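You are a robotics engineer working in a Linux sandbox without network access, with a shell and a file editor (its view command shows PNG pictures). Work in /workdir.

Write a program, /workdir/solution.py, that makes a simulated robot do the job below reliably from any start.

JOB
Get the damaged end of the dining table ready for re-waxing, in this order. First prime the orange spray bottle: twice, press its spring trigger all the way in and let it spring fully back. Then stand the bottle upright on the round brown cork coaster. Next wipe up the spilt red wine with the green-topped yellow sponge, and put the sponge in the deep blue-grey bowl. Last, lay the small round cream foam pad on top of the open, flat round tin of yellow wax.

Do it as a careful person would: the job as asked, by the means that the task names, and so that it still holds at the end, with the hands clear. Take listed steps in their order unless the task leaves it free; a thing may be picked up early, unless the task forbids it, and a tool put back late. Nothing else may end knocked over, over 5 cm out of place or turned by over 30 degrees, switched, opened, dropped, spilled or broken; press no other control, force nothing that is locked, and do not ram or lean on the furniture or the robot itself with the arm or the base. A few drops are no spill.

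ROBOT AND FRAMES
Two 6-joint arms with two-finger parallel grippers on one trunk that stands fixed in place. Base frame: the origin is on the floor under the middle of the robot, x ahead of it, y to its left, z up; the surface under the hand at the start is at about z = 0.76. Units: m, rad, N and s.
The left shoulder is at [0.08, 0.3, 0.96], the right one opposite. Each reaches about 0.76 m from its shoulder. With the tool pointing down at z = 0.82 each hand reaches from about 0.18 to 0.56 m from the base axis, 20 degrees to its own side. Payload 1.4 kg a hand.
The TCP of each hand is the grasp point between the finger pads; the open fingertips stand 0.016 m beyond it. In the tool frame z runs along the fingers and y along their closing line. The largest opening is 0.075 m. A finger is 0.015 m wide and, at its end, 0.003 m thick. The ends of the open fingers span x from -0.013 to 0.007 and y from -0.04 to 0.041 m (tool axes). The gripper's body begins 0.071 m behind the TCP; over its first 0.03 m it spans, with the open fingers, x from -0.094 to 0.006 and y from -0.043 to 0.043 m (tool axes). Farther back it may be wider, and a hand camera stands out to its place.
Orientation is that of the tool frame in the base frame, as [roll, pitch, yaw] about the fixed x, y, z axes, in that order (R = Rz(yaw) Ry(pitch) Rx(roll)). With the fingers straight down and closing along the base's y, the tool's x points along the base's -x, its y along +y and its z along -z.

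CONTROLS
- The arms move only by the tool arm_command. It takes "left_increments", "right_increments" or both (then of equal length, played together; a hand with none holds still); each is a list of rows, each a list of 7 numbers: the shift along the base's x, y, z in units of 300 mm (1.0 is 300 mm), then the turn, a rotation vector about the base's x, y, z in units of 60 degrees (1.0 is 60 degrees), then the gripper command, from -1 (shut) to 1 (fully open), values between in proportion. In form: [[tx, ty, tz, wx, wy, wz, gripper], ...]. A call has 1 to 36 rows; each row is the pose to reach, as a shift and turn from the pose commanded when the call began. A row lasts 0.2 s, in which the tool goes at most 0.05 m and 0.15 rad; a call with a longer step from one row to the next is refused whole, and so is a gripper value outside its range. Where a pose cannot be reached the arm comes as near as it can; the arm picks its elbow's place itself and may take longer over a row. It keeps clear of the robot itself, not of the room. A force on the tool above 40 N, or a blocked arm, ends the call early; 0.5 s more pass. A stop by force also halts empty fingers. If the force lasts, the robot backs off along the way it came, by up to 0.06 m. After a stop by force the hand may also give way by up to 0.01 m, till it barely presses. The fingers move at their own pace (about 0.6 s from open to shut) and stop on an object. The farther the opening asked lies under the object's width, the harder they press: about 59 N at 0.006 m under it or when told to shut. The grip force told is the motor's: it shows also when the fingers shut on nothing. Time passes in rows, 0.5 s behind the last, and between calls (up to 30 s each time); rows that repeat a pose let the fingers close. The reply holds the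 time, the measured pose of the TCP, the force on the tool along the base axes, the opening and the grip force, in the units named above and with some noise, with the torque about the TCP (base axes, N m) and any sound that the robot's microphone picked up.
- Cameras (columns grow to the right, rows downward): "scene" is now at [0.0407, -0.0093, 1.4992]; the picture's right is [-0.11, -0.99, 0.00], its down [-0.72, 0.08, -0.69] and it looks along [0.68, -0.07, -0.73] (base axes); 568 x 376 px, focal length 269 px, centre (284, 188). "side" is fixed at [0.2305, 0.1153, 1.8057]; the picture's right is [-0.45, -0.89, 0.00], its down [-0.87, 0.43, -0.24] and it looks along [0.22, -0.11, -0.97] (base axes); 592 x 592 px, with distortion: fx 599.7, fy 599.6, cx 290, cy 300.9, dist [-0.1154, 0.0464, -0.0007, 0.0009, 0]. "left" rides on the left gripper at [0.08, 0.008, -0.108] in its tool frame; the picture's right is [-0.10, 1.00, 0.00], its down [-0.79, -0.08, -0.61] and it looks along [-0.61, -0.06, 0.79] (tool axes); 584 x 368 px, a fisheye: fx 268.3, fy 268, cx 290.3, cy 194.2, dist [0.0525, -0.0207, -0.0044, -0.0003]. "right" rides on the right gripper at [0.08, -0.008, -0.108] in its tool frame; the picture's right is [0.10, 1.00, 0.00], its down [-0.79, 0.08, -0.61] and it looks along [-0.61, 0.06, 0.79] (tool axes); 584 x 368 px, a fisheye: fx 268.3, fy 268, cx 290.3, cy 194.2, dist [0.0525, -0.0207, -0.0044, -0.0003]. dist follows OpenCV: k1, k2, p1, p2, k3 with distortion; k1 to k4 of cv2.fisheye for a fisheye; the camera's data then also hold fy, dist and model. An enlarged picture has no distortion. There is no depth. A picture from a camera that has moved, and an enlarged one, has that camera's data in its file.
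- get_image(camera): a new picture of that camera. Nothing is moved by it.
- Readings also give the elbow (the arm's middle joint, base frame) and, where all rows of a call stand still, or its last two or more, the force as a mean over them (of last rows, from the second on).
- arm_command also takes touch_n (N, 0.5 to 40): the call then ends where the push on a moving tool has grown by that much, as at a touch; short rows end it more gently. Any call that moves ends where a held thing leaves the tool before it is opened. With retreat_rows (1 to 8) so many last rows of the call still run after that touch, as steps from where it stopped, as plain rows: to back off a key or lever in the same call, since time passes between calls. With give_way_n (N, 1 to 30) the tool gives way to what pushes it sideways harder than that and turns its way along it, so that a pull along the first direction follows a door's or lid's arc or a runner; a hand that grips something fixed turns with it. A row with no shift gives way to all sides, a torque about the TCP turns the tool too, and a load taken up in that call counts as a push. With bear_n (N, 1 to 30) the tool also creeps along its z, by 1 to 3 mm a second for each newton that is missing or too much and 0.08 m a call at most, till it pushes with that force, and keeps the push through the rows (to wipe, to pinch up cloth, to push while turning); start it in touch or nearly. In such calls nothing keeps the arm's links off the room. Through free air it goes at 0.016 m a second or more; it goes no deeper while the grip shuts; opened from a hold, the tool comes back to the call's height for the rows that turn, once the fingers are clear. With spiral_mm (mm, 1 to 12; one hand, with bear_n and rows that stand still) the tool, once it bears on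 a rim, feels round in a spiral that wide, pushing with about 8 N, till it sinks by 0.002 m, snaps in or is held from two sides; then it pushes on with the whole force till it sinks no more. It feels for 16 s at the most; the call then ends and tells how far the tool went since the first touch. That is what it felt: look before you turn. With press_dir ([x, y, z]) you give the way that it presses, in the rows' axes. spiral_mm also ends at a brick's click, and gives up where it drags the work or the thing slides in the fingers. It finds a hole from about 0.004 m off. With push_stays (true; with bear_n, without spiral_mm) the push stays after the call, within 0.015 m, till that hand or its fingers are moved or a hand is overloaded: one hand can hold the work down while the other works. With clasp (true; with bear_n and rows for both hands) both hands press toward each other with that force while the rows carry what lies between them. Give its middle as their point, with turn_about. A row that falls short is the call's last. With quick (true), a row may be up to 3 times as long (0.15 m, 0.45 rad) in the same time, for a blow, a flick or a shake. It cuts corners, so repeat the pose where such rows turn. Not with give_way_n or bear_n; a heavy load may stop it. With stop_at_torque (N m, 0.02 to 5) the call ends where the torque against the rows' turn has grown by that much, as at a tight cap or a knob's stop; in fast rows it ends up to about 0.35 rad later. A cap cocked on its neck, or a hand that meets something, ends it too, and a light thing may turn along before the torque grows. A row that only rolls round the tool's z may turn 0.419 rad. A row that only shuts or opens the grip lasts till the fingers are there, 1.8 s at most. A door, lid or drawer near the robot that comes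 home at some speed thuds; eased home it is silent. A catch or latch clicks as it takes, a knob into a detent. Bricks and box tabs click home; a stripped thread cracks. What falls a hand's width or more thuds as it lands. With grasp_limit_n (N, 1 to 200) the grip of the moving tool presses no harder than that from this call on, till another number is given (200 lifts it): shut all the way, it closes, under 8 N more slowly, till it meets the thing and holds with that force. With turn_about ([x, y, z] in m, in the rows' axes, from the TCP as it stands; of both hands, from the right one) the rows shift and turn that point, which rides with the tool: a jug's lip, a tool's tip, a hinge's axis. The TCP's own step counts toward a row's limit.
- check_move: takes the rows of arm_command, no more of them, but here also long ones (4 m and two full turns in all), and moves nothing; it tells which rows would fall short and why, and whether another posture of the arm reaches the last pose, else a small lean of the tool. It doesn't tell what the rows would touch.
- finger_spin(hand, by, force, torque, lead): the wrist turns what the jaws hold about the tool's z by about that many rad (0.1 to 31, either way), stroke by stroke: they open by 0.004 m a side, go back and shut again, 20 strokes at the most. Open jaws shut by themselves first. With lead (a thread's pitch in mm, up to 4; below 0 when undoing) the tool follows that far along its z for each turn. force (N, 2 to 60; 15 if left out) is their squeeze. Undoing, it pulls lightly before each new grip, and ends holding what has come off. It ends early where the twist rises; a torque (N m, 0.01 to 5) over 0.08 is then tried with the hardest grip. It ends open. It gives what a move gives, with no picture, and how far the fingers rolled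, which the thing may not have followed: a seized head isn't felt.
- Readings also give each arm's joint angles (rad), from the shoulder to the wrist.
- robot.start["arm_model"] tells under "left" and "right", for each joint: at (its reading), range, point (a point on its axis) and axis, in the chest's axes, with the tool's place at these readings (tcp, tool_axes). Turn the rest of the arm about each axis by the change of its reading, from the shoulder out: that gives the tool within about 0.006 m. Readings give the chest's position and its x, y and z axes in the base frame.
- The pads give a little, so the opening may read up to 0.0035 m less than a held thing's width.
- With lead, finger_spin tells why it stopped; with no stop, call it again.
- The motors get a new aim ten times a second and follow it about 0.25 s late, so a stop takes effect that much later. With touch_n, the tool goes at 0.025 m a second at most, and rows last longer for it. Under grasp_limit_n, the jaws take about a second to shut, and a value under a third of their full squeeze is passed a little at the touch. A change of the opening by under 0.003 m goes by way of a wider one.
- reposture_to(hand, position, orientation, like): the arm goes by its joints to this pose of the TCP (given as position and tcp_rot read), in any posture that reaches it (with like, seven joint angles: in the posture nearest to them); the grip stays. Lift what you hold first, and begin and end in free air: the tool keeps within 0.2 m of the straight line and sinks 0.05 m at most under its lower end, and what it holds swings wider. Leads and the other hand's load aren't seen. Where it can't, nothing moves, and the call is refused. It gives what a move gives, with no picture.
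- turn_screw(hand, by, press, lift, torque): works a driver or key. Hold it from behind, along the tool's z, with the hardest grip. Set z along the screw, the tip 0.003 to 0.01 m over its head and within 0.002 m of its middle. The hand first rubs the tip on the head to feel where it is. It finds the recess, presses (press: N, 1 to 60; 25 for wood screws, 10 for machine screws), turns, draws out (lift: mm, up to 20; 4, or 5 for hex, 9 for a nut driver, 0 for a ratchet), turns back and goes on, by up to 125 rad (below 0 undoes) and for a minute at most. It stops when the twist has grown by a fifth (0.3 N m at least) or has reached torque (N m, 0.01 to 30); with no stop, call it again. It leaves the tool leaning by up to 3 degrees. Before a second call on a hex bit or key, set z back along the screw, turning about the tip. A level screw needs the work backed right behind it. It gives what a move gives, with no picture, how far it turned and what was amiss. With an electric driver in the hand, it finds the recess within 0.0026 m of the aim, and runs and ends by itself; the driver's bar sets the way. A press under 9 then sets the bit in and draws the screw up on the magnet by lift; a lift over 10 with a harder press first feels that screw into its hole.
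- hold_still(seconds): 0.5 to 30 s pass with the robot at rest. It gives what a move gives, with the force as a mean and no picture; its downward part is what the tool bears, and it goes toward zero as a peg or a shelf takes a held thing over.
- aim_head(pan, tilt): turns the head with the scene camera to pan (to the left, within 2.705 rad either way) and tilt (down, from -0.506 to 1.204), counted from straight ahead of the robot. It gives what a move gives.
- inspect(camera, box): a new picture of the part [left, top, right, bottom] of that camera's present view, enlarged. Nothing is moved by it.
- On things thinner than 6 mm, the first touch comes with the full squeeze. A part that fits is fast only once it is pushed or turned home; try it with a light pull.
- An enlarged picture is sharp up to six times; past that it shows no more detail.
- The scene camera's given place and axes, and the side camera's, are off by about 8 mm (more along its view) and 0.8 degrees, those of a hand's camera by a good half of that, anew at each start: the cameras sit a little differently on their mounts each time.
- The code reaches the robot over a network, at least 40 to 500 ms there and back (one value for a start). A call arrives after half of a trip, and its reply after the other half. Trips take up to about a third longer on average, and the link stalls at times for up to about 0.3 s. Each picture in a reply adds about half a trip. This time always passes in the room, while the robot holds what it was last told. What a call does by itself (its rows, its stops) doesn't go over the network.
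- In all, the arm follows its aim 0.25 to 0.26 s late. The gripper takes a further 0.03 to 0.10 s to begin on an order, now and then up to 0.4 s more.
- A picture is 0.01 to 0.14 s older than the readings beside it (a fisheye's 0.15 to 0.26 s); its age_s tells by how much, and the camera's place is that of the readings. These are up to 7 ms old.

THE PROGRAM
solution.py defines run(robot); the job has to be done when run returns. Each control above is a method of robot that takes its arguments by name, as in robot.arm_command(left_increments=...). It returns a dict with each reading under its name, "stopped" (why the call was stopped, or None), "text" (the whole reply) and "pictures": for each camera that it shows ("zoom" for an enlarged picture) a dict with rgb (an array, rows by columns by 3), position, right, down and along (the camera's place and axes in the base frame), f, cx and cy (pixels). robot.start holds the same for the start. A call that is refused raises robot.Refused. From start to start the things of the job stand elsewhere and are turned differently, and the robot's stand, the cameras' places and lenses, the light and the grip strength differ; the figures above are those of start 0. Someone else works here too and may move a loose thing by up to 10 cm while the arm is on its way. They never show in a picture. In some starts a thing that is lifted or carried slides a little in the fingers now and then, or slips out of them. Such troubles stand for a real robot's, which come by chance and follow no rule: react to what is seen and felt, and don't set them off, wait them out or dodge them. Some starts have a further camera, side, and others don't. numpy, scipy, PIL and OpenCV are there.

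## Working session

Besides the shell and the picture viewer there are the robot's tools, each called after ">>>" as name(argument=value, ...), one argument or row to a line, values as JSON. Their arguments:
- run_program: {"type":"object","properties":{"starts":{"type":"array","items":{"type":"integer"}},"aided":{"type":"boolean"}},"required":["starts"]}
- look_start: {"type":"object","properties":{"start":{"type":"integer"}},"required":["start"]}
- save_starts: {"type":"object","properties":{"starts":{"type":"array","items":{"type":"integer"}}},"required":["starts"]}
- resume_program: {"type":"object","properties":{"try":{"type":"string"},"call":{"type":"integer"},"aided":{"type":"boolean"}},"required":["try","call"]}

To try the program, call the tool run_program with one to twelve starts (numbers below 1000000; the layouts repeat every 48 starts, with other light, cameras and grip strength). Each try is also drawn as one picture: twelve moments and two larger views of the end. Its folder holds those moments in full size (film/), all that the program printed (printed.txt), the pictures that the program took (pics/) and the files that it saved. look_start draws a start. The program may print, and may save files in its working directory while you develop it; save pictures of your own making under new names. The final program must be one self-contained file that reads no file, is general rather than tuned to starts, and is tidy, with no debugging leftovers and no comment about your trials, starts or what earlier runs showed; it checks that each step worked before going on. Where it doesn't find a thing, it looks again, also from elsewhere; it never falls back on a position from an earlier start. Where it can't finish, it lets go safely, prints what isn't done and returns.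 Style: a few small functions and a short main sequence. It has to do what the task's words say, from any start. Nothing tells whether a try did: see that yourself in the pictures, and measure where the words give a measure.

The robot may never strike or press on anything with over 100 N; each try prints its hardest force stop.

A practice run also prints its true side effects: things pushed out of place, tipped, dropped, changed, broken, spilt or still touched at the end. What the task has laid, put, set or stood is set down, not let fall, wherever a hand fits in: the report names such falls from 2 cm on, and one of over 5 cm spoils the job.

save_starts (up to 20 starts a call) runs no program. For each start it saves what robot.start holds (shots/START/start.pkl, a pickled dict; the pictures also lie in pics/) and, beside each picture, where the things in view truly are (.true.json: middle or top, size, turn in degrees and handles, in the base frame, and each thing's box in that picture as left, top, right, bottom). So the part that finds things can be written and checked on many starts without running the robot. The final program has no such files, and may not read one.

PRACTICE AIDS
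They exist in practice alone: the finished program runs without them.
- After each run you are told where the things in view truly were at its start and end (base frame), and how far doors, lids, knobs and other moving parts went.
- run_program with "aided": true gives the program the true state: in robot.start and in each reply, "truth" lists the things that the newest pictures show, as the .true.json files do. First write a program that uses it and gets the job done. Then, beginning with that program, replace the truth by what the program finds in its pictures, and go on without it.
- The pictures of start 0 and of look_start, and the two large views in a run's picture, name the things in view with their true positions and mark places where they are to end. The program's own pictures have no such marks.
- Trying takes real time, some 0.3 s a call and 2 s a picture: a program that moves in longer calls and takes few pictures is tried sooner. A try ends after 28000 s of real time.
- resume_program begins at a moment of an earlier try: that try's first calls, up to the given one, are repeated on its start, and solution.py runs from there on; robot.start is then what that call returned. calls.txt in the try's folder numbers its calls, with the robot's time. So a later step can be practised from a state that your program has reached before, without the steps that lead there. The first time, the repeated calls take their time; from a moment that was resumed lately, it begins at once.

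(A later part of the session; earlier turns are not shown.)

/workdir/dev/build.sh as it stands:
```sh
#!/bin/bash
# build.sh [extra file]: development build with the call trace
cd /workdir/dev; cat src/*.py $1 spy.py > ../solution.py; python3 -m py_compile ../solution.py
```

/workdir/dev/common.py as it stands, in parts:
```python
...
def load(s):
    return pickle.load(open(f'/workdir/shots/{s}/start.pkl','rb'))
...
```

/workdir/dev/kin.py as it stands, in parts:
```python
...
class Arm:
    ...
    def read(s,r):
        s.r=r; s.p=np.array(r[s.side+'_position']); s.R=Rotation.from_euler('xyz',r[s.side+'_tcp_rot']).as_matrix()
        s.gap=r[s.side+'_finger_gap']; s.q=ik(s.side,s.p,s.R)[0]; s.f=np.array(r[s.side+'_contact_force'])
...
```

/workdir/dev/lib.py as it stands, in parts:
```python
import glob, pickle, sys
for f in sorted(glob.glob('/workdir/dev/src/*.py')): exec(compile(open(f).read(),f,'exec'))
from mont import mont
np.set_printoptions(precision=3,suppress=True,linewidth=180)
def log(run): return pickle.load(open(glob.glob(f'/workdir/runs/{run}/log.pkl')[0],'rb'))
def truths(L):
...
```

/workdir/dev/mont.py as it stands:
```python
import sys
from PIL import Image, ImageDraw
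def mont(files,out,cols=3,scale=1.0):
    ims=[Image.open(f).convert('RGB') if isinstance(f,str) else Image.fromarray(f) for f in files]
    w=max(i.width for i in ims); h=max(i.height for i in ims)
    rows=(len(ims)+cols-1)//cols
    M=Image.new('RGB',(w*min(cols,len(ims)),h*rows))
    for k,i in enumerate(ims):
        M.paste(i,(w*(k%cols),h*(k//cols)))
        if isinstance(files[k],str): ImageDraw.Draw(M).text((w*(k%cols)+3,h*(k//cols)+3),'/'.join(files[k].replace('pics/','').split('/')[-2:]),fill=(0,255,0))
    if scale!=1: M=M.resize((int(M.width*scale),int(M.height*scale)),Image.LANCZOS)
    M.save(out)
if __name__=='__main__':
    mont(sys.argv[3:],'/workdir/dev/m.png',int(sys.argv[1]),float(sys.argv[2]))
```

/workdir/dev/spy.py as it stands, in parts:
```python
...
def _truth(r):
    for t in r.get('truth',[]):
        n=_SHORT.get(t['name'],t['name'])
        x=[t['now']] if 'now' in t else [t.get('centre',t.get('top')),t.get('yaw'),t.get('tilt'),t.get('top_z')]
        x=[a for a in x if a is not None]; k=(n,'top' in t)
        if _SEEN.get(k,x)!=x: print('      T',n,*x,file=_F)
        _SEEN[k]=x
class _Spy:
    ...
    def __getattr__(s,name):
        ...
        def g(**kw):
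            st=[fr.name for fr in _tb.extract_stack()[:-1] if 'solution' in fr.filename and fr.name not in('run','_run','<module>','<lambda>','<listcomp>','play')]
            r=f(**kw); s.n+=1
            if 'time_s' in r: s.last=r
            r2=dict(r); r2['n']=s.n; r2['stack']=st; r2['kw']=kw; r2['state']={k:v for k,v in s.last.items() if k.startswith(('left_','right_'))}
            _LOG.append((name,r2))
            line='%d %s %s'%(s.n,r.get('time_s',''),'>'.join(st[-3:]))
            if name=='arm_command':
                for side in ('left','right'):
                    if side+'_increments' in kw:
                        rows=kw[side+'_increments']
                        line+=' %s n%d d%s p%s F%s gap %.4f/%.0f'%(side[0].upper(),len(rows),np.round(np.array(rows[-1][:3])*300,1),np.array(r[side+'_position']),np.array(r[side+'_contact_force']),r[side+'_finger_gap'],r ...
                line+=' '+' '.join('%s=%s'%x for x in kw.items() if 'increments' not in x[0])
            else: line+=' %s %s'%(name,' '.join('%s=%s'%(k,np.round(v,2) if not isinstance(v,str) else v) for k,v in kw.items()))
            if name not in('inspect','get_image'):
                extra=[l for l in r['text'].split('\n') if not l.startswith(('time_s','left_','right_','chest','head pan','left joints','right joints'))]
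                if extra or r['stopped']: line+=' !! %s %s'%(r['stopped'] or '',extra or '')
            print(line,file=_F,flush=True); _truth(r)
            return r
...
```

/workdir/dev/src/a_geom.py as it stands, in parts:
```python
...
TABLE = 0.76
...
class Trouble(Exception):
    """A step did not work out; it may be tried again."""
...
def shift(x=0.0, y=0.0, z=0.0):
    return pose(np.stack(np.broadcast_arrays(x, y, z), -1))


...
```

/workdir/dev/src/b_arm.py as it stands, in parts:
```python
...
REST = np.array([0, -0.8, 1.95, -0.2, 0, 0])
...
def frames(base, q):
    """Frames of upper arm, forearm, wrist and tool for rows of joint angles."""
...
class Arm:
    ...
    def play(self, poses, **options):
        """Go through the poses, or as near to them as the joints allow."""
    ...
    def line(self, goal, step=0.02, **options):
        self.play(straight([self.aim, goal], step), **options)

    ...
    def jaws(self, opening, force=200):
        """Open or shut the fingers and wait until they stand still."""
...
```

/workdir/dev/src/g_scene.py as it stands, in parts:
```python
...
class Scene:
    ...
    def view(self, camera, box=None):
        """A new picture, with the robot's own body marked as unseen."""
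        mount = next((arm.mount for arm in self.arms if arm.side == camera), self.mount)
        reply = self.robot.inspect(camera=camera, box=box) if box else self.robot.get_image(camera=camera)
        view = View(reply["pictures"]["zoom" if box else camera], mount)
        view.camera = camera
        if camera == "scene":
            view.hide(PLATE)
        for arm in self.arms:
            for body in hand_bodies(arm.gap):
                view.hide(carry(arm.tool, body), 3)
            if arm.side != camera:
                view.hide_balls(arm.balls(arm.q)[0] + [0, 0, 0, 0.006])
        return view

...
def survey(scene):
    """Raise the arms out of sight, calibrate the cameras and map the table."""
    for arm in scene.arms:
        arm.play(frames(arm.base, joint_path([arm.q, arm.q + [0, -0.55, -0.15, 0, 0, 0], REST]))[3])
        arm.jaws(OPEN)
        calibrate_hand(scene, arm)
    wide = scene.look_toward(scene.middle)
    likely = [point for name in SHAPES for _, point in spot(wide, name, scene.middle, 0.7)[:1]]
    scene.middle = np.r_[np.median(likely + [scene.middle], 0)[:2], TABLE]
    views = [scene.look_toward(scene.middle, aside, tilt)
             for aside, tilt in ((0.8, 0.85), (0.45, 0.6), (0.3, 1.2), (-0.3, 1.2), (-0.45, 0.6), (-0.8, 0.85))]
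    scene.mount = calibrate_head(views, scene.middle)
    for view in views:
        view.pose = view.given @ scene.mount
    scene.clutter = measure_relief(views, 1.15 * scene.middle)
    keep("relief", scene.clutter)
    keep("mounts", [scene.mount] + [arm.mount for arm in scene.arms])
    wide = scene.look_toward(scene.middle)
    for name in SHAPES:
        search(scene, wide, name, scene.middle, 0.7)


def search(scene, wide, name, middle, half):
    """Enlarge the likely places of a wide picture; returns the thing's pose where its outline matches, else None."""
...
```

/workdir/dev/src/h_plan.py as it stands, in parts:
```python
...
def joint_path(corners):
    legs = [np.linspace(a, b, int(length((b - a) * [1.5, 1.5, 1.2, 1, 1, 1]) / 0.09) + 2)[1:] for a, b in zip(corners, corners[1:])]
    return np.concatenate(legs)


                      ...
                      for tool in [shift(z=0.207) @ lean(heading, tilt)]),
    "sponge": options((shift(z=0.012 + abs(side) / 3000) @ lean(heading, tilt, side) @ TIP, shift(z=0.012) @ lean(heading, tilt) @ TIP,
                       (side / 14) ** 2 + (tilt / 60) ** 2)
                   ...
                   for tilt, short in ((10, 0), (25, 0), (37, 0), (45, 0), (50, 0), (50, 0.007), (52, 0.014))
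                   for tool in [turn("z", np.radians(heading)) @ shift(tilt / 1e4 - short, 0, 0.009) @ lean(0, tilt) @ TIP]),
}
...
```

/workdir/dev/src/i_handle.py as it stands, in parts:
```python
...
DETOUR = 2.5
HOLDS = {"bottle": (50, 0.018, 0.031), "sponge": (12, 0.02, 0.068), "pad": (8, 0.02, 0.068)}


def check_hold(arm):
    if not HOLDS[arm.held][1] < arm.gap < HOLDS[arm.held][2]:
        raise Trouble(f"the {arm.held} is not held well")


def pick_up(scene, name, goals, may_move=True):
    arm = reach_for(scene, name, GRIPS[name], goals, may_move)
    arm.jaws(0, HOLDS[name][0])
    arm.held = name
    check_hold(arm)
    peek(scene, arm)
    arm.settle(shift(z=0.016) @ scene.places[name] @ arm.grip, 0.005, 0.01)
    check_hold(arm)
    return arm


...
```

View /workdir/runs/009_start46/film.png

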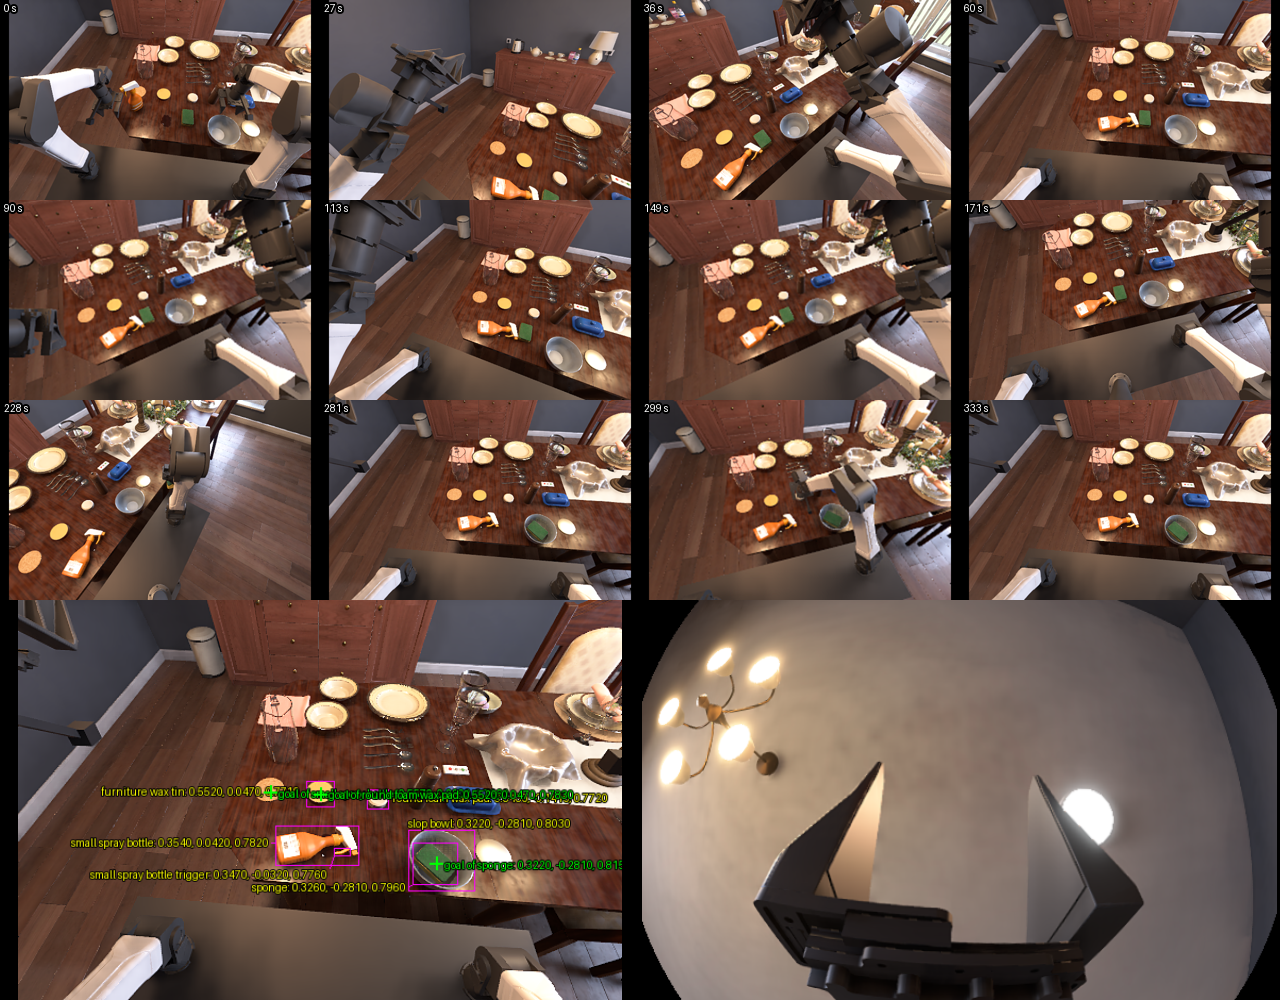

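```bash
cd /workdir/dev; cat > tr.sh <<'E'
#!/bin/bash
# tr.sh run from to : compact trace
awk -v a=${2:-0} -v b=${3:-9999} '/^[0-9]/{n=$1} n>=a&&n<=b' /workdir/runs/$1/trace.txt | grep -v "inspect\|aim_head\|get_image" | sed 's/  */ /g; s/\[ /[/g; s/ \]/]/g; s/grasp_limit_n/lim/; s/\b0\././g' | cut -c1-${4:-170}
E
chmod +x tr.sh; ./tr.sh 009_start46 100 200 | grep -v "search"
```

```text
 # direct [inf 1.105]
 # grip sponge right 24 [[.495 .642 1.751 .596 .081 .486]]
 # travel 4 .03
105 180.3 pick_up>reach_for>travel R n32 d[77.5 190. -565.8] p[.388 -.11 .842] F[-1.4 -1.1 1.3] gap .0750/0 
 T soup spoon [.75, -.19, .769] -90.0 0
106 181.4 pick_up>reach_for>track R n1 d[. . .] p[.388 -.11 .842] F[-1.4 -.8 .5] gap .0750/0 
 T soup spoon [.69, -.19, .769] -88.0 0
 T soup spoon [.75, -.19, .769] -90.0 0
 T soup spoon [.69, -.19, .769] -88.0 0
 T soup spoon [.75, -.19, .769] -90.0 0
 # track sponge (array([-.004, .002, .003]), array([.015, .053, -.034])) [-.003 .002 .003] .951 1.0
108 183.3 reach_for>settle>line R n2 d[.4 2.1 -16.] p[.389 -.108 .827] F[-2.2 -1.9 .5] gap .0750/0 
 T soup spoon [.69, -.19, .769] -88.0 0
 T soup spoon [.75, -.19, .769] -90.0 0
109 184.4 reach_for>settle>line R n1 d[-.8 . -1.] p[.389 -.108 .826] F[-.4 .3 2.5] gap .0750/0 
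 T soup spoon [.69, -.19, .769] -88.0 0
 T soup spoon [.75, -.19, .769] -90.0 0
110 185.5 pick_up>reach_for>track R n1 d[-. . -.] p[.389 -.108 .826] F[-.4 -.7 1.6] gap .0750/0 
 T soup spoon [.69, -.19, .769] -88.0 0
 T soup spoon [.75, -.19, .769] -90.0 0
 T soup spoon [.69, -.19, .769] -88.0 0
 T soup spoon [.75, -.19, .769] -90.0 0
 # track sponge (array([-.001, . , -.]), array([.009, .057, -.003])) [. . -.] .902 1.0
112 188.1 reach_for>settle>line R n5 d[5.6 -.2 -34.9] p[.395 -.106 .79] F[-3.3 -2.9 1.2] gap .0750/0 
 T soup spoon [.69, -.19, .769] -88.0 0
 T soup spoon [.75, -.19, .769] -90.0 0
113 192.1 wipe>pick_up>jaws R n2 d[-. -. .] p[.395 -.107 .79] F[3.8 2. .5] gap .0394/7 lim=12
 T spo [.398, -.109, .777] .793
 T soup spoon [.69, -.19, .769] -88.0 0
 T soup spoon [.75, -.19, .769] -90.0 0
114 193.4 wipe>pick_up>jaws R n2 d[. . -.] p[.395 -.107 .79] F[-.7 .8 2.1] gap .0394/7 lim=12
 T soup spoon [.69, -.19, .769] -88.0 0
 T soup spoon [.75, -.19, .769] -90.0 0
 T soup spoon [.69, -.19, .769] -88.0 0
 T soup spoon [.75, -.19, .769] -90.0 0
116 195.9 pick_up>settle>line R n2 d[-.2 -.9 17.5] p[.392 -.109 .797] F[1.7 .9 -1.5] gap .0362/7 
 T spo [.395, -.11, .78] .8
 T soup spoon [.69, -.19, .769] -88.0 0
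 T soup spoon [.75, -.19, .769] -90.0 0
117 197.0 pick_up>settle>line R n1 d[2.1 .7 7.9] p[.391 -.109 .803] F[1.3 .6 -2.2] gap .0362/8 
 T spo [.394, -.111, .786] .806
 T soup spoon [.69, -.19, .769] -88.0 0
 T soup spoon [.75, -.19, .769] -90.0 0
118 198.1 pick_up>settle>line R n1 d[2.9 1.1 3.] p[.396 -.107 .809] F[-2.1 -.4 -1.5] gap .0362/7 
 T spo [.398, -.108, .792] .811
 T soup spoon [.69, -.19, .769] -88.0 0
 T soup spoon [.75, -.19, .769] -90.0 0
 # bring 2.481 .919 [[-.636 .093 2.569 .409 -.16 -1.154]]
119 205.4 wipe>bring>follow R n31 d[-175.3 -330.9 -9.] p[.226 -.441 .807] F[-.4 .3 3.6] gap .0362/7 
 T spo [.23, -.438, .79] .809
120 206.7 wipe>settle>line R n2 d[-4.2 5. -11.] p[.22 -.435 .795] F[-1.1 .3 1.] gap .0362/8 
 T spo [.224, -.433, .778] .798
121 208.2 wipe R n3 d[2.3 -2.6 -9.7] p[.22 -.436 .787] F[-2.8 1.3 4.] gap .0362/8 
 T spo [.224, -.433, .772] .792
123 210.3 wipe>line R n3 d[-. . 50.] p[.219 -.434 .831] F[-1. -.7 -3.1] gap .0362/7 
 T spo [.222, -.432, .814] .833
124 212.4 wipe>line R n6 d[-60. -80. 34.] p[.159 -.516 .867] F[-.9 3.6 -1.4] gap .0362/7 
 T spo [.163, -.513, .849] .869
 # bring .058 .867 [[-.636 .093 2.569 .409 -.16 -1.154]]
128 218.7 wipe>bring>follow R n11 d[61.9 81.1 -65.8] p[.223 -.436 .804] F[-.3 .4 3.5] gap .0362/7 
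 T spo [.227, -.433, .787] .806
129 219.8 wipe>settle>line R n1 d[-1.7 .5 -8.] p[.221 -.435 .796] F[-2.4 -.5 2.7] gap .0362/8 
 T spo [.225, -.432, .779] .799
130 221.9 wipe R n6 d[-.1 38.4 -10.2] p[.224 -.407 .787] F[1.4 -4.6 2.1] gap .0362/8 
 T spo [.228, -.408, .773] .794
132 223.9 wipe>line R n3 d[. -. 50.] p[.218 -.397 .83] F[.1 -1.5 -3.2] gap .0362/7 
 T spo [.222, -.395, .813] .832
133 226.2 wipe>line R n7 d[-60. -120. 34.] p[.162 -.514 .867] F[-.7 3.5 -1.] gap .0348/8 
 T spo [.166, -.511, .849] .868
 T spo [.166, -.511, .848] .868
 # bring .057 .867 [[-.636 .093 2.569 .409 -.16 -1.154]]
137 231.7 wipe>bring>follow R n10 d[60.3 78.1 -65.4] p[.224 -.438 .804] F[-1.5 -1.3 2.3] gap .0348/8 
 T spo [.228, -.435, .787] .807
138 232.8 wipe>settle>line R n1 d[-3. 2.1 -8.6] p[.221 -.435 .796] F[-.6 .1 2.1] gap .0348/8 
 T spo [.225, -.433, .779] .799
139 236.5 wipe R n14 d[2.8 39.8 -9.9] p[.225 -.407 .787] F[-1.7 -3.7 2.1] gap .0348/8 
 T spo [.23, -.408, .773] .794
141 238.6 wipe>line R n3 d[. -. 50.] p[.218 -.396 .833] F[.2 -1.4 -2.] gap .0348/7 
 T spo [.222, -.395, .816] .836
142 240.9 wipe>line R n7 d[-60. -120. 34.] p[.161 -.513 .866] F[-1.1 3.9 -.8] gap .0348/7 
 T spo [.166, -.51, .848] .867
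 # bring .058 .866 [[-.636 .093 2.569 .409 -.16 -1.154]]
146 246.5 wipe>bring>follow R n10 d[61.7 77.5 -64.8] p[.225 -.439 .806] F[-1.9 -1. 2.] gap .0348/8 
 T spo [.229, -.437, .789] .809
147 247.8 wipe>settle>line R n2 d[-3.3 3.2 -10.5] p[.221 -.436 .795] F[1.1 -1.2 1.7] gap .0348/8 
 T spo [.225, -.433, .778] .798
148 251.1 wipe R n26 d[-28.4 -.8 -8.7] p[.204 -.437 .785] F[2.7 -.4 -.1] gap .0348/8 !! ["right hand out of reach, approached as far as the arm can: row 12 (row 12: the a
 T spo [.21, -.433, .769] .792
150 253.1 wipe>line R n3 d[-. . 50.] p[.201 -.434 .831] F[.9 -.1 -3.8] gap .0346/7 
 T spo [.208, -.431, .809] .834
151 255.0 wipe>line R n5 d[-30. -80. 34.] p[.168 -.513 .868] F[-1. 5.3 -1.8] gap .0346/8 
 T spo [.173, -.509, .848] .869
 # bring 2.841 .896 [[.101 .206 2.333 .467 -.11 -.677]]
155 262.1 wipe>bring>follow R n17 d[158.9 222.9 28.1] p[.326 -.293 .896] F[-2.3 -1.1 -.7] gap .0346/7 
 T spo [.329, -.291, .878] .899
 T soup spoon [.69, -.19, .769] -88.0 0
156 264.8 set_down>settle>line R n9 d[-5. 9.9 -81.8] p[.325 -.283 .817] F[.1 -.4 2.3] gap .0346/8 
 T spo [.33, -.281, .8] .821
157 265.9 set_down>settle>line R n1 d[-3.7 -.1 -2.9] p[.322 -.282 .813] F[3.9 -1.2 .] gap .0346/8 
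 T spo [.326, -.281, .796] .816
 T spo [.326, -.281, .795] .815
159 267.8 wipe>set_down>line R n2 d[9.2 . -7.4] p[.324 -.283 .806] F[-3.9 -.9 2.6] gap .0348/8 
 T spo [.327, -.28, .792] .811
 T spo [.328, -.28, .792] .811
161 270.3 set_down>withdraw>jaws R n2 d[. . .] p[.323 -.283 .806] F[-2.1 .2 .7] gap .0748/0 lim=200
 T spo [.326, -.281, .796] .816
162 272.3 set_down>withdraw>line R n5 d[-6.1 -6.1 49.2] p[.32 -.288 .848] F[.5 . -2.7] gap .0748/0 
 # travel 20 .034
163 278.6 set_down>withdraw>travel R n26 d[-3.7 -11. 549.8] p[.323 -.301 1.395] F[.3 .2 -2.5] gap .0748/0 
 # direct [.57 .38]
 # grip pad right 2 [[.362 .75 1.702 .077 .215 .294]]
 # travel 4 .027
170 295.1 pick_up>reach_for>travel R n28 d[199.9 157.5 -580.3] p[.518 -.141 .826] F[-5.5 -2.7 2.3] gap .0748/0 
 T soup spoon [.75, -.19, .769] -90.0 0
 T dinner fork [.847, -.195, .767] -92.0 0
171 296.2 reach_for>settle>line R n1 d[-7.3 -1. -3.7] p[.514 -.143 .822] F[-.9 -1.2 -.8] gap .0748/0 
 T soup spoon [.69, -.19, .769] -88.0 0
 T soup spoon [.75, -.19, .769] -90.0 0
 T dinner fork [.807, -.195, .767] -89.0 0
 T dinner fork [.847, -.195, .767] -92.0 0
172 297.3 pick_up>reach_for>track R n1 d[. . .] p[.514 -.143 .822] F[-.1 -.5 .2] gap .0748/0 
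 T soup spoon [.69, -.19, .769] -88.0 0
 T soup spoon [.75, -.19, .769] -90.0 0
 T dinner fork [.807, -.195, .767] -89.0 0
 T dinner fork [.847, -.195, .767] -92.0 0
 T soup spoon [.69, -.19, .769] -88.0 0
 T soup spoon [.75, -.19, .769] -90.0 0
 T dinner fork [.807, -.195, .767] -89.0 0
 T dinner fork [.847, -.195, .767] -92.0 0
 # track pad (array([-.002, .002, .001]), array([.014, .023, .])) [-.002 .002 .001] .717 1.0
174 299.1 reach_for>settle>line R n1 d[4.4 2.8 -10.4] p[.514 -.143 .809] F[-6.4 -2.4 1.1] gap .0748/0 
 T soup spoon [.69, -.19, .769] -88.0 0
 T soup spoon [.75, -.19, .769] -90.0 0
 T dinner fork [.807, -.195, .767] -89.0 0
 T dinner fork [.847, -.195, .767] -92.0 0
175 300.2 reach_for>settle>line R n1 d[3.6 2.2 1.8] p[.521 -.14 .814] F[-4.2 -2.2 .9] gap .0748/0 
 T soup spoon [.69, -.19, .769] -88.0 0
 T soup spoon [.75, -.19, .769] -90.0 0
 T dinner fork [.807, -.195, .767] -89.0 0
 T dinner fork [.847, -.195, .767] -92.0 0
176 301.3 reach_for>settle>line R n1 d[-2.4 -.5 -1.5] p[.521 -.139 .814] F[2.8 1.6 .7] gap .0748/0 
 T soup spoon [.69, -.19, .769] -88.0 0
 T soup spoon [.75, -.19, .769] -90.0 0
 T dinner fork [.807, -.195, .767] -89.0 0
 T dinner fork [.847, -.195, .767] -92.0 0
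177 302.5 reach_for>settle>line R n1 d[-1.8 -1.3 -1.6] p[.517 -.14 .81] F[1.5 .2 1.3] gap .0748/0 
 T soup spoon [.69, -.19, .769] -88.0 0
 T soup spoon [.75, -.19, .769] -90.0 0
 T dinner fork [.807, -.195, .767] -89.0 0
 T dinner fork [.847, -.195, .767] -92.0 0
178 303.6 reach_for>settle>line R n1 d[.7 -.5 1.] p[.517 -.14 .81] F[-1.9 .1 .7] gap .0748/0 
 T soup spoon [.69, -.19, .769] -88.0 0
 T soup spoon [.75, -.19, .769] -90.0 0
 T dinner fork [.807, -.195, .767] -89.0 0
 T dinner fork [.847, -.195, .767] -92.0 0
179 304.7 reach_for>settle>line R n1 d[.8 . 1.1] p[.517 -.141 .81] F[-1.6 .2 .2] gap .0748/0 
 T soup spoon [.69, -.19, .769] -88.0 0
 T soup spoon [.75, -.19, .769] -90.0 0
 T dinner fork [.807, -.195, .767] -89.0 0
 T dinner fork [.847, -.195, .767] -92.0 0
180 305.8 pick_up>reach_for>track R n1 d[. . .] p[.517 -.14 .81] F[-1.3 -.6 .1] gap .0748/0 
 T soup spoon [.69, -.19, .769] -88.0 0
 T soup spoon [.75, -.19, .769] -90.0 0
 T dinner fork [.807, -.195, .767] -89.0 0
 T dinner fork [.847, -.195, .767] -92.0 0
 T soup spoon [.69, -.19, .769] -88.0 0
 T soup spoon [.75, -.19, .769] -90.0 0
 T dinner fork [.807, -.195, .767] -89.0 0
 T dinner fork [.847, -.195, .767] -92.0 0
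 # track pad (array([. , -. , -.001]), array([.017, .021, .])) [.001 -.001 -.001] .653 1.0
182 308.4 reach_for>settle>line R n5 d[22.8 -.6 -26.8] p[.537 -.141 .784] F[-8.1 -1.8 2.7] gap .0748/0 
 T soup spoon [.69, -.19, .769] -88.0 0
 T soup spoon [.75, -.19, .769] -90.0 0
 T dinner fork [.807, -.195, .767] -89.0 0
 T dinner fork [.847, -.195, .767] -92.0 0
183 309.5 reach_for>settle>line R n1 d[2. -.1 -1.] p[.539 -.14 .784] F[-8.9 -4.8 2.8] gap .0748/0 
 T soup spoon [.69, -.19, .769] -88.0 0
 T soup spoon [.75, -.19, .769] -90.0 0
 T dinner fork [.807, -.195, .767] -89.0 0
 T dinner fork [.847, -.195, .767] -92.0 0
184 313.7 put_on>pick_up>jaws R n2 d[. -. .] p[.542 -.14 .785] F[-6.3 -2.2 3.3] gap .0344/5 lim=8
 T pad [.548, -.141, .773] .785
 T soup spoon [.69, -.19, .769] -88.0 0
 T soup spoon [.75, -.19, .769] -90.0 0
 T dinner fork [.807, -.195, .767] -89.0 0
 T dinner fork [.847, -.195, .767] -92.0 0
185 315.1 put_on>pick_up>jaws R n2 d[. . .] p[.542 -.14 .785] F[-2.6 -.8 2.4] gap .0344/5 lim=8
 T soup spoon [.69, -.19, .769] -88.0 0
 T soup spoon [.75, -.19, .769] -90.0 0
 T dinner fork [.807, -.195, .767] -89.0 0
 T dinner fork [.847, -.195, .767] -92.0 0
 T soup spoon [.69, -.19, .769] -88.0 0
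 T soup spoon [.75, -.19, .769] -90.0 0
 T dinner fork [.807, -.195, .767] -89.0 0
 T dinner fork [.847, -.195, .767] -92.0 0
187 317.5 pick_up>settle>line R n2 d[-1.9 -.8 14.3] p[.541 -.14 .793] F[.6 .9 .] gap .0292/5 
 T pad [.547, -.141, .775] .789
 T soup spoon [.69, -.19, .769] -88.0 0
 T soup spoon [.75, -.19, .769] -90.0 0
 T dinner fork [.807, -.195, .767] -89.0 0
 T dinner fork [.847, -.195, .767] -92.0 0
188 319.1 pick_up>settle>line R n1 d[-.9 -.8 5.2] p[.541 -.14 .799] F[1.8 .9 .5] gap .0196/4 
 T pad [.548, -.141, .776] .791
 T soup spoon [.69, -.19, .769] -88.0 0
 T soup spoon [.75, -.19, .769] -90.0 0
 T dinner fork [.807, -.195, .767] -89.0 0
 T dinner fork [.847, -.195, .767] -92.0 0
189 321.0 withdraw>jaws R n2 d[. . .] p[.54 -.14 .799] F[1.2 1.5 -1.1] gap .0750/0 lim=200
 T pad [.543, -.141, .772] .784
 T soup spoon [.69, -.19, .769] -88.0 0
 T soup spoon [.75, -.19, .769] -90.0 0
 T dinner fork [.807, -.195, .767] -89.0 0
 T dinner fork [.847, -.195, .767] -92.0 0
190 322.9 withdraw>line R n5 d[-29.8 .1 40.2] p[.512 -.143 .837] F[4.8 1.8 -.7] gap .0750/0 
 T soup spoon [.69, -.19, .769] -88.0 0
 T soup spoon [.75, -.19, .769] -90.0 0
 T dinner fork [.807, -.195, .767] -89.0 0
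 T dinner fork [.847, -.195, .767] -92.0 0
 # travel 20 .054
191 329.7 withdraw>travel R n28 d[-190.1 -157.1 561.6] p[.321 -.297 1.402] F[1.2 1.5 1.] gap .0750/0 
 # cpu 48.701
```

```bash
cd /workdir/dev; sed -i "s/        n=_SHORT.get(t\['name'\],t\['name'\])/        n=_SHORT.get(t['name'])\n        if not n: continue/" spy.py
cat > pic.py <<'E'
import sys,pickle,glob
sys.path.insert(0,'/workdir/dev')
from mont import mont
import cv2,numpy as np
# pic.py cols scale run:n,n,n run:n,n
ims=[]
for a in sys.argv[3:]:
    run,ns=a.split(':'); L=pickle.load(open(sorted(glob.glob(f'/workdir/runs/{run}/log.pkl'))[-1],'rb'))
    for n in ns.split(','):
        r=[r for t,r in L if isinstance(r,dict) and r.get('pictures') and r.get('n',0)>=int(n)]
        r=r[0] if r else [r for t,r in L if isinstance(r,dict) and r.get('pictures')][-1]
        im=list(r['pictures'].values())[0]['rgb'].copy(); cv2.putText(im,'%s:%d'%(run,r.get('n',0)),(3,14),0,0.5,(0,255,0)); ims.append(im)
mont(ims,'/workdir/dev/m.png',int(sys.argv[1]),float(sys.argv[2]))
E
python3 pic.py 3 1 009_start46:111,115,140,158,181,186
```

```text
(no output)
```

View /workdir/dev/m.png

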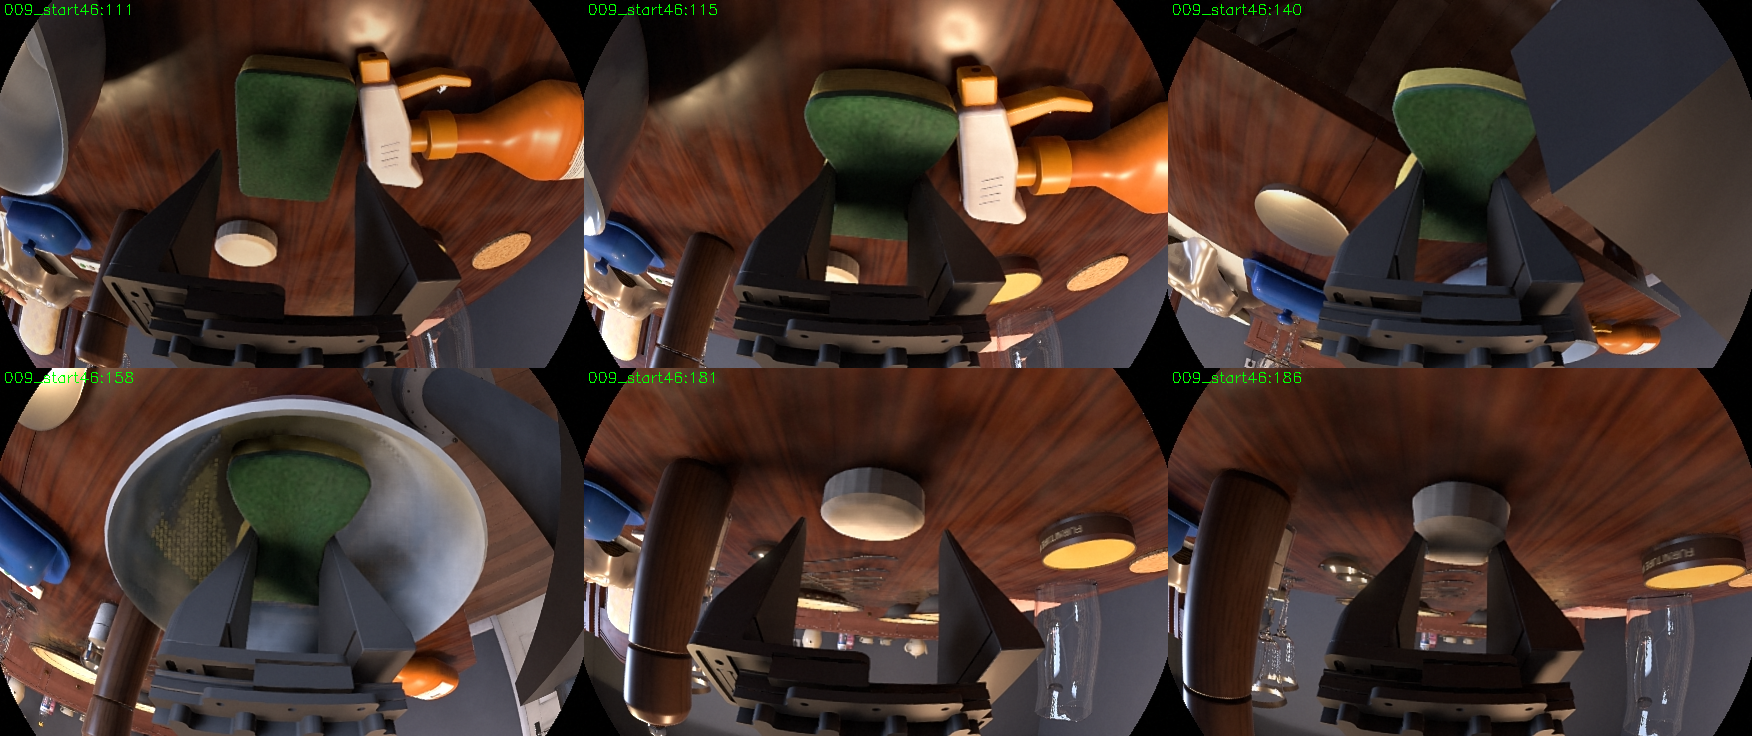

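```bash
cd /workdir/dev; cat > ed.py <<'E'
import glob
def sub(a,b,n=1):
    hits=[f for f in glob.glob('/workdir/dev/src/*.py') if a in open(f).read()]
    assert len(hits)==1,(len(hits),a)
    s=open(hits[0]).read(); assert n==0 or s.count(a)==n,(s.count(a),a)
    open(hits[0],'w').write(s.replace(a,b))
def func(name,new):
    """replace a top-level def or a method"""
    import re
    hits=[(f,m) for f in glob.glob('/workdir/dev/src/*.py') for m in re.finditer(r'^( *)def %s\('%name,open(f).read(),re.M)]
    assert len(hits)==1,(len(hits),name)
    f,m=hits[0]; s=open(f).read(); ind=len(m.group(1))
    e=re.search(r'\n+(?=^ {0,%d}\S)|\n*\Z'%ind,s[m.end():],re.M)
    open(f,'w').write(s[:m.start()]+new.strip('\n')+s[m.end()+e.start():] if new else s[:m.start()]+s[m.end()+e.end():])
E
python3 - <<'E'
from ed import *
sub("        arm.play(frames(arm.base, joint_path([arm.q, arm.q + [0, -0.55, -0.15, 0, 0, 0], REST]))[3])\n",
"        arm.line(shift(z=max(0, TABLE + 0.29 - arm.aim[2, 3])) @ arm.aim)\n        arm.play(frames(arm.base, joint_path([arm.q, REST]))[3])\n")
sub('HOLDS = {"bottle": (50, 0.018, 0.031), "sponge": (12, 0.02, 0.068), "pad": (8, 0.02, 0.068)}','SQUEEZED = {"bottle": 0.0, "sponge": 0.04, "pad": 0.04}')
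func('check_hold','''
def check_hold(arm):
    if not (0.018 < arm.gap < 0.031 if arm.held == "bottle" else arm.squeeze > 0.7):
        raise Trouble(f"the {arm.held} is not held well")
''')
sub("arm.jaws(0, HOLDS[name][0])","arm.jaws(SQUEEZED[name])")
sub("shift(tilt / 1e4 - short, 0, 0.009)","shift(tilt / 1e4 - short, 0, 0.006)")
sub("shift(z=0.012 + abs(side) / 3000)","shift(z=0.009 + abs(side) / 3000)")
sub("shift(z=0.012) @ lean","shift(z=0.009) @ lean")
E
sed -i 's|gap %.4f/%.0f|gap %.4f/%.1f|' spy.py; ./build.sh
```

```text
(no output)
```

>>> run_program(
  starts=[46,2,4],
  aided=true,
)

```text
start 46: the program ran to its end; ended at 359 s after 214 calls; force stops 0; side effects: spray tipped; spray was dropped, not set down; picture: runs/010_start46/film.png
truly, at the start (base frame, m): small spray bottle trigger middle [0.414, 0.234, 0.94], turned to -0.0 degrees (shut 0.0, open 20.0); small spray bottle middle [0.435, 0.212, 0.872], turned -46.0 degrees; coaster top [0.557, 0.22, 0.766], turned -176.0 degrees; sponge middle [0.398, -0.11, 0.776]; slop bowl middle [0.322, -0.281, 0.803], turned -92.0 degrees; round foam wax pad middle [0.547, -0.143, 0.772]; furniture wax tin middle [0.552, 0.047, 0.771], turned 23.0 degrees; pepper mill middle [0.545, -0.27, 0.85], turned -180.0 degrees; wax tin lid middle [0.38, -0.47, 0.764], turned 180.0 degrees; salt shaker middle [0.605, -0.29, 0.804], turned -180.0 degrees; butter dish lid middle [0.565, -0.45, 0.796], turned -90.0 degrees; butter dish middle [0.565, -0.45, 0.768], turned -90.0 degrees; coaster middle [0.557, 0.22, 0.763], turned -176.0 degrees; soup spoon middle [0.69, -0.19, 0.769], turned -88.0 degrees; remote off button middle [0.7, -0.408, 0.77], slid to -0.0 (shut 0.0, open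 0.002); remote dim button middle [0.7, -0.431, 0.77], slid to -0.0 (shut 0.0, open 0.002)
truly, at the end (base frame, m): small spray bottle trigger middle [0.605, -0.054, 0.776], turned to -0.0 degrees (shut 0.0, open 20.0); small spray bottle middle [0.531, -0.042, 0.782], turned -123.0 degrees; coaster top [0.557, 0.22, 0.766], turned -176.0 degrees; sponge middle [0.325, -0.282, 0.796]; slop bowl middle [0.322, -0.281, 0.803], turned -92.0 degrees; round foam wax pad middle [0.574, 0.037, 0.792]; furniture wax tin middle [0.571, 0.037, 0.771], turned 12.0 degrees
truly, parts that move: small spray bottle trigger turns from 0 (shut) to 20 (open) degrees: -0 at the start, -0 to -0 on the way, -0 at the end; remote off button slides from 0 (shut) to 2 (open) mm: -0 at the start, -0 to -0 on the way, -0 at the end; remote dim button slides from 0 (shut) to 2 (open) mm: -0 at the start, -0 to -0 on the way, -0 at the end
the bottle was not found
the bottle was not found

start 2: the program ran to its end; ended at 364 s after 255 calls; force stops 0; side effects: spray trigger was pressed out of turn; picture: runs/010_start2/film.png
truly, at the start (base frame, m): small spray bottle trigger middle [0.411, 0.255, 0.94], turned to -0.0 degrees (shut 0.0, open 20.0); small spray bottle middle [0.4, 0.226, 0.872], turned -111.0 degrees; coaster top [0.61, 0.32, 0.766], turned 20.0 degrees; sponge middle [0.434, -0.006, 0.776]; slop bowl middle [0.416, -0.178, 0.803], turned 82.0 degrees; round foam wax pad middle [0.616, -0.054, 0.772]; furniture wax tin middle [0.564, 0.146, 0.771], turned 61.0 degrees; wax tin lid middle [0.43, -0.37, 0.764], turned 180.0 degrees; coaster middle [0.61, 0.32, 0.763], turned 20.0 degrees; pepper mill middle [0.595, -0.17, 0.85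], turned -180.0 degrees; butter dish lid middle [0.615, -0.35, 0.796], turned -90.0 degrees; butter dish middle [0.615, -0.35, 0.768], turned -90.0 degrees; salt shaker middle [0.655, -0.19, 0.804], turned -180.0 degrees; water jug middle [0.81, 0.31, 0.865], turned 20.0 degrees; candle remote middle [0.75, -0.33, 0.764], turned -180.0 degrees; soup spoon middle [0.74, -0.09, 0.769], turned -88.0 degrees
truly, at the end (base frame, m): small spray bottle trigger middle [0.492, 0.237, 0.94], turned to -0.0 degrees (shut 0.0, open 20.0); small spray bottle middle [0.477, 0.211, 0.872], turned -120.0 degrees; coaster top [0.61, 0.32, 0.766], turned 20.0 degrees; sponge middle [0.395, -0.168, 0.796]; slop bowl middle [0.395, -0.169, 0.803], turned 91.0 degrees; round foam wax pad middle [0.56, 0.14, 0.792]; furniture wax tin middle [0.564, 0.146, 0.771], turned 61.0 degrees
truly, parts that move: small spray bottle trigger turns from 0 (shut) to 20 (open) degrees: -0 at the start, -0 to 20 on the way, -0 at the end
the bottle is not where it was
the bottle is not where it was

start 4: the program ran to its end; ended at 405 s after 244 calls; force stops 0; side effects: none; picture: runs/010_start4/film.png
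truly, at the start (base frame, m): small spray bottle trigger middle [0.369, 0.281, 0.94], turned to -0.0 degrees (shut 0.0, open 20.0); small spray bottle middle [0.366, 0.25, 0.872], turned -96.0 degrees; coaster top [0.541, 0.256, 0.766], turned 55.0 degrees; sponge middle [0.313, -0.017, 0.776]; slop bowl middle [0.354, -0.19, 0.803], turned -154.0 degrees; round foam wax pad middle [0.571, -0.071, 0.772]; furniture wax tin middle [0.527, 0.093, 0.771], turned -128.0 degrees; wax tin lid middle [0.38, -0.37, 0.764], turned 180.0 degrees; coaster middle [0.541, 0.256, 0.763], turned 55.0 degrees; butter dish lid middle [0.565, -0.35, 0.796], turned -90.0 degrees; pepper mill middle [0.545, -0.17, 0.85], turned -180.0 degrees; butter dish middle [0.565, -0.35, 0.768], turned -90.0 degrees; salt shaker middle [0.605, -0.19, 0.804], turned -180.0 degrees; remote off button middle [0.7, -0.308, 0.77], slid to -0.0 (shut 0.0, open 0.002); remote dim button middle [0.7, -0.331, 0.77], slid to -0.0 (shut 0.0, open 0.002); candle remote middle [0.7, -0.33, 0.764], turned -180.0 degrees
truly, at the end (base frame, m): small spray bottle middle [0.526, 0.255, 0.878], turned -152.0 degrees; coaster top [0.541, 0.256, 0.766], turned 55.0 degrees; sponge middle [0.354, -0.192, 0.797]; slop bowl middle [0.354, -0.19, 0.803], turned -154.0 degrees; round foam wax pad middle [0.523, 0.091, 0.792]; furniture wax tin middle [0.527, 0.093, 0.771], turned -128.0 degrees
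truly, parts that move: small spray bottle trigger turns from 0 (shut) to 20 (open) degrees: -0 at the start, -0 to 17.6 on the way, -0 at the end; remote off button slides from 0 (shut) to 2 (open) mm: -0 at the start, -0 to -0 on the way, -0 at the end; remote dim button slides from 0 (shut) to 2 (open) mm: -0 at the start, -0 to -0 on the way, -0 at the end; remote on button slides from 0 (shut) to 2 (open) mm: -0 at the start, -0 to -0 on the way, -0 at the end
```

```bash
cd /workdir/dev; ./tr.sh 010_start46 0 3; echo; ./tr.sh 010_start2 39 110 | grep -v "search\|>track" | sed 's/ F\[[^]]*\]//; s/array//g' | head -48; echo; ./tr.sh 010_start4 39 110 | grep -v "search\|>track\|settle" | sed 's/ F\[[^]]*\]//; s/array//g' | head -50
```

```text
1 2.5 survey>line L n9 d[21.6 -.1 162.1] p[.317 .303 1.039] F[-5.6 -.7 -10.] gap .0750/.0 
2 8.7 survey L n26 d[-16.7 2. 355.7] p[.31 .3 1.404] F[-.1 -1.2 2.6] gap .0750/.1 !! ['heard: thud, thud']
 T bot [.53, -.042, .782] -123.0 95
 T pad [.532, -.161, .772] .784
 T tin [.575, .037, .771] 10.0 0
3 9.9 survey>jaws L n2 d[-. . .] p[.31 .3 1.404] F[.7 -.9 1.7] gap .0750/.1 lim=200

 # direct [inf inf]
 # relay .604 [.451 .194 .76]
 # direct [1.515 .2]
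 # grip bottle right 7 [[.942 .687 1.273 .154 -.23 -.135]]
 # travel 4 .019
49 66.1 pick_up>reach_for>travel R n33 d[70.9 478.1 -410.6] p[.38 .176 .997] gap .0749/.0 
 # track bottle (([.007, .002, -.001]), ([-.009, -.001, -.019])) [.007 .004 -.001] .867 .553
52 68.3 reach_for>settle>line R n2 d[12.9 18. -14.1] p[.392 .194 .98] gap .0749/.0 
53 69.1 reach_for>settle>line R n1 d[.2 -. 3.] p[.393 .196 .984] gap .0749/.1 
54 70.0 reach_for>settle>line R n1 d[-.6 -1.4 -.8] p[.394 .195 .984] gap .0749/.1 
55 70.8 reach_for>settle>line R n1 d[-1.1 -.6 -.8] p[.394 .195 .983] gap .0749/.0 
 # track bottle (([-.004, -.003, .002]), ([-.015, .011, .001])) [-.002 -. .002] .846 .59
58 73.5 reach_for>settle>line R n5 d[8.5 27.5 -14.8] p[.402 .22 .969] gap .0749/.1 
59 74.3 reach_for>settle>line R n1 d[-.3 2.1 -.6] p[.403 .222 .969] gap .0749/.0 
60 75.8 reach_for>pick_up>jaws R n2 d[. -. .] p[.401 .223 .969] gap .0238/50.0 lim=200
 T bot [.401, .226, .873] -111.0 1
61 76.8 reach_for>pick_up>jaws R n2 d[-. -. -.] p[.401 .223 .969] gap .0238/49.7 lim=200
63 78.0 pick_up>settle>line R n2 d[.8 -1.2 15.] p[.402 .22 .97] gap .0238/50.4 
 T bot [.398, .222, .873] -110.0 2
64 79.0 pick_up>settle>line R n2 d[.1 1.7 11.2] p[.399 .218 .971] gap .0238/49.6 
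 T bot [.394, .216, .874] -110.0 4
65 80.0 pick_up>settle>line R n2 d[2.1 3.5 10.4] p[.401 .221 .972] gap .0238/50.2 
 T bot [.397, .221, .873] -110.0 3
66 80.9 pick_up>settle>line R n1 d[.8 .9 8.7] p[.4 .221 .971] gap .0238/49.5 
 T bot [.396, .221, .873] -110.0 2
67 81.7 pick_up>settle>line R n1 d[1.5 .9 7.6] p[.399 .219 .972] gap .0238/50.1 
 T bot [.394, .218, .873] -110.0 3
68 82.5 pick_up>settle>line R n1 d[1.8 2.1 7.4] p[.401 .22 .972] gap .0238/50.0 
 T bot [.397, .221, .873] -110.0 2
 # bring .115 .981 [[.759 .928 .813 .528 -.679 -.485]]
69 84.9 reach_for>bring>follow R n8 d[51.5 -28.7 5.2] p[.455 .192 .988] gap .0238/50.1 
 T bot [.452, .194, .891] -90.0 1
70 86.1 set_down>settle>line R n2 d[-3.4 1.7 -13.] p[.451 .193 .979] gap .0238/49.7 
 T bot [.446, .197, .883] -89.0 1
71 87.0 set_down>settle>line R n1 d[-. .3 -3.] p[.451 .194 .977] gap .0238/50.2 
 T bot [.446, .197, .881] -89.0 1
73 89.6 reach_for>set_down>line R n9 d[-5.3 -11.1 -48.9] p[.449 .193 .967] gap .0238/50.0 
 T bot [.445, .195, .873] -89.0 1
75 92.1 set_down>withdraw>jaws R n2 d[. . .] p[.449 .193 .968] gap .0745/.1 lim=200
 T bot [.442, .194, .872] -89.0 0
76 93.7 set_down>withdraw>line R n5 d[-. -43.3 25.] p[.453 .153 .983] gap .0745/.1 
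 # travel 20 .04
77 101.7 set_down>withdraw>travel R n36 d[-121.9 -429.3 413.2] p[.331 -.278 1.402] gap .0745/.0 
78 103.0 set_down>withdraw>travel R n3 d[-18.5 -21.1 -.3] p[.31 -.298 1.402] gap .0745/.1 
 # direct [inf .21]
 # grip bottle right 11 [[1.166 1.078 1.27 -.773 1.146 .004]]
 # travel 4 .022
82 113.6 reach_for>reach_for>travel R n36 d[61.9 448.7 -194.4] p[.373 .147 1.21] gap .0745/.1 

 # direct [inf inf]
 # relay .432 [.364 .241 .76]
 # direct [.808 .123]
 # grip bottle right 6 [[.985 .915 .744 .673 -.363 -.325]]
 # travel 4 .023
43 77.3 pick_up>reach_for>travel R n36 d[31.1 478.1 -253.] p[.341 .175 1.157] gap .0750/.1 
44 79.2 pick_up>reach_for>travel R n5 d[18.3 25.6 -150.6] p[.359 .203 1.003] gap .0750/.0 
 # track bottle (([.007, .015, .009]), ([.018, -.037, .019])) [-.001 .012 .009] .855 .667
 # track bottle (([.005, .003, -.]), ([.012, -.034, .004])) [-.002 . -.] .88 .639
51 87.4 reach_for>pick_up>jaws R n2 d[. . .] p[.365 .255 .978] gap .0238/58.9 lim=200
 T bot [.368, .251, .873] -95.0 1
52 88.6 reach_for>pick_up>jaws R n2 d[. . .] p[.365 .255 .978] gap .0238/59.1 lim=200
 T bot [.363, .244, .873] -95.0 3
 T bot [.361, .241, .873] -95.0 3
 T bot [.357, .236, .874] -95.0 4
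 T bot [.355, .233, .874] -96.0 5
 T bot [.356, .237, .874] -96.0 4
 T bot [.357, .243, .876] -96.0 3
 # bring .312 .983 [[1.153 .982 .612 .781 .468 .438]]
60 100.8 reach_for>bring>follow R n16 d[4.8 -6.8 -4.5] p[.36 .244 .983] gap .0238/58.7 
 T bot [.365, .24, .875] -149.0 2
 T bot [.371, .243, .873] -150.0 1
 T bot [.37, .242, .873] -150.0 1
 T bot [.37, .24, .873] -150.0 0
 T bot [.37, .24, .872] -150.0 0
 T bot [.37, .24, .873] -150.0 0
 T bot [.37, .239, .873] -150.0 1
68 109.6 reach_for>set_down>line R n5 d[-9.4 -2.8 -26.8] p[.362 .241 .978] gap .0238/59.3 
70 112.2 set_down>withdraw>jaws R n2 d[. . .] p[.361 .241 .976] gap .0748/.0 lim=200
 T bot [.37, .24, .872] -150.0 0
71 114.0 set_down>withdraw>line R n5 d[-33.2 -19.2 32.1] p[.333 .223 .991] gap .0748/.0 
 # travel 20 .044
72 122.2 set_down>withdraw>travel R n36 d[32. -446.8 404.7] p[.362 -.224 1.402] gap .0748/.0 
73 124.9 set_down>withdraw>travel R n9 d[-51.7 -74.7 1.] p[.31 -.301 1.403] gap .0748/.0 
 # direct [.236 1.279]
 # grip bottle left 15 [[.372 .123 2.482 .277 1.027 -1.872]]
 # travel 2 .018
77 136.3 reach_for>reach_for>travel L n36 d[41.4 -17.9 -273.4] p[.351 .281 1.127] gap .0750/.2 
78 139.8 reach_for>reach_for>travel L n13 d[.6 1.8 -179.] p[.353 .284 .951] gap .0750/.1 
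 # track bottle (([.003, -.008, -.004]), ([-.044, .03 , .039])) [.007 . -.005] .806 .948
 # track bottle (([-.003, -.007, .]), ([-.041, .021, .004])) [. -. -.001] .83 .935
89 153.6 prime_bottle>jaws L n2 d[. . .] p[.38 .244 .917] gap .0540/10.7 lim=17 !! ['heard: click']
 T trig 16.1
 T bot [.372, .242, .872] -150.0 0
90 154.9 prime_bottle>jaws L n2 d[. . -.] p[.38 .244 .917] gap .0540/11.0 lim=17
 # press .054 True
92 156.9 prime_bottle>jaws L n2 d[. . .] p[.382 .245 .918] gap .0750/.1 lim=200
 T trig -.0
 # track bottle (([-.004, -.001, -.001]), ([-.024, .035, -.005])) [.001 .003 -.002] .824 .745
97 163.8 prime_bottle>jaws L n2 d[. -. .] p[.382 .249 .915] gap .0520/10.5 lim=17 !! ['heard: click']
```

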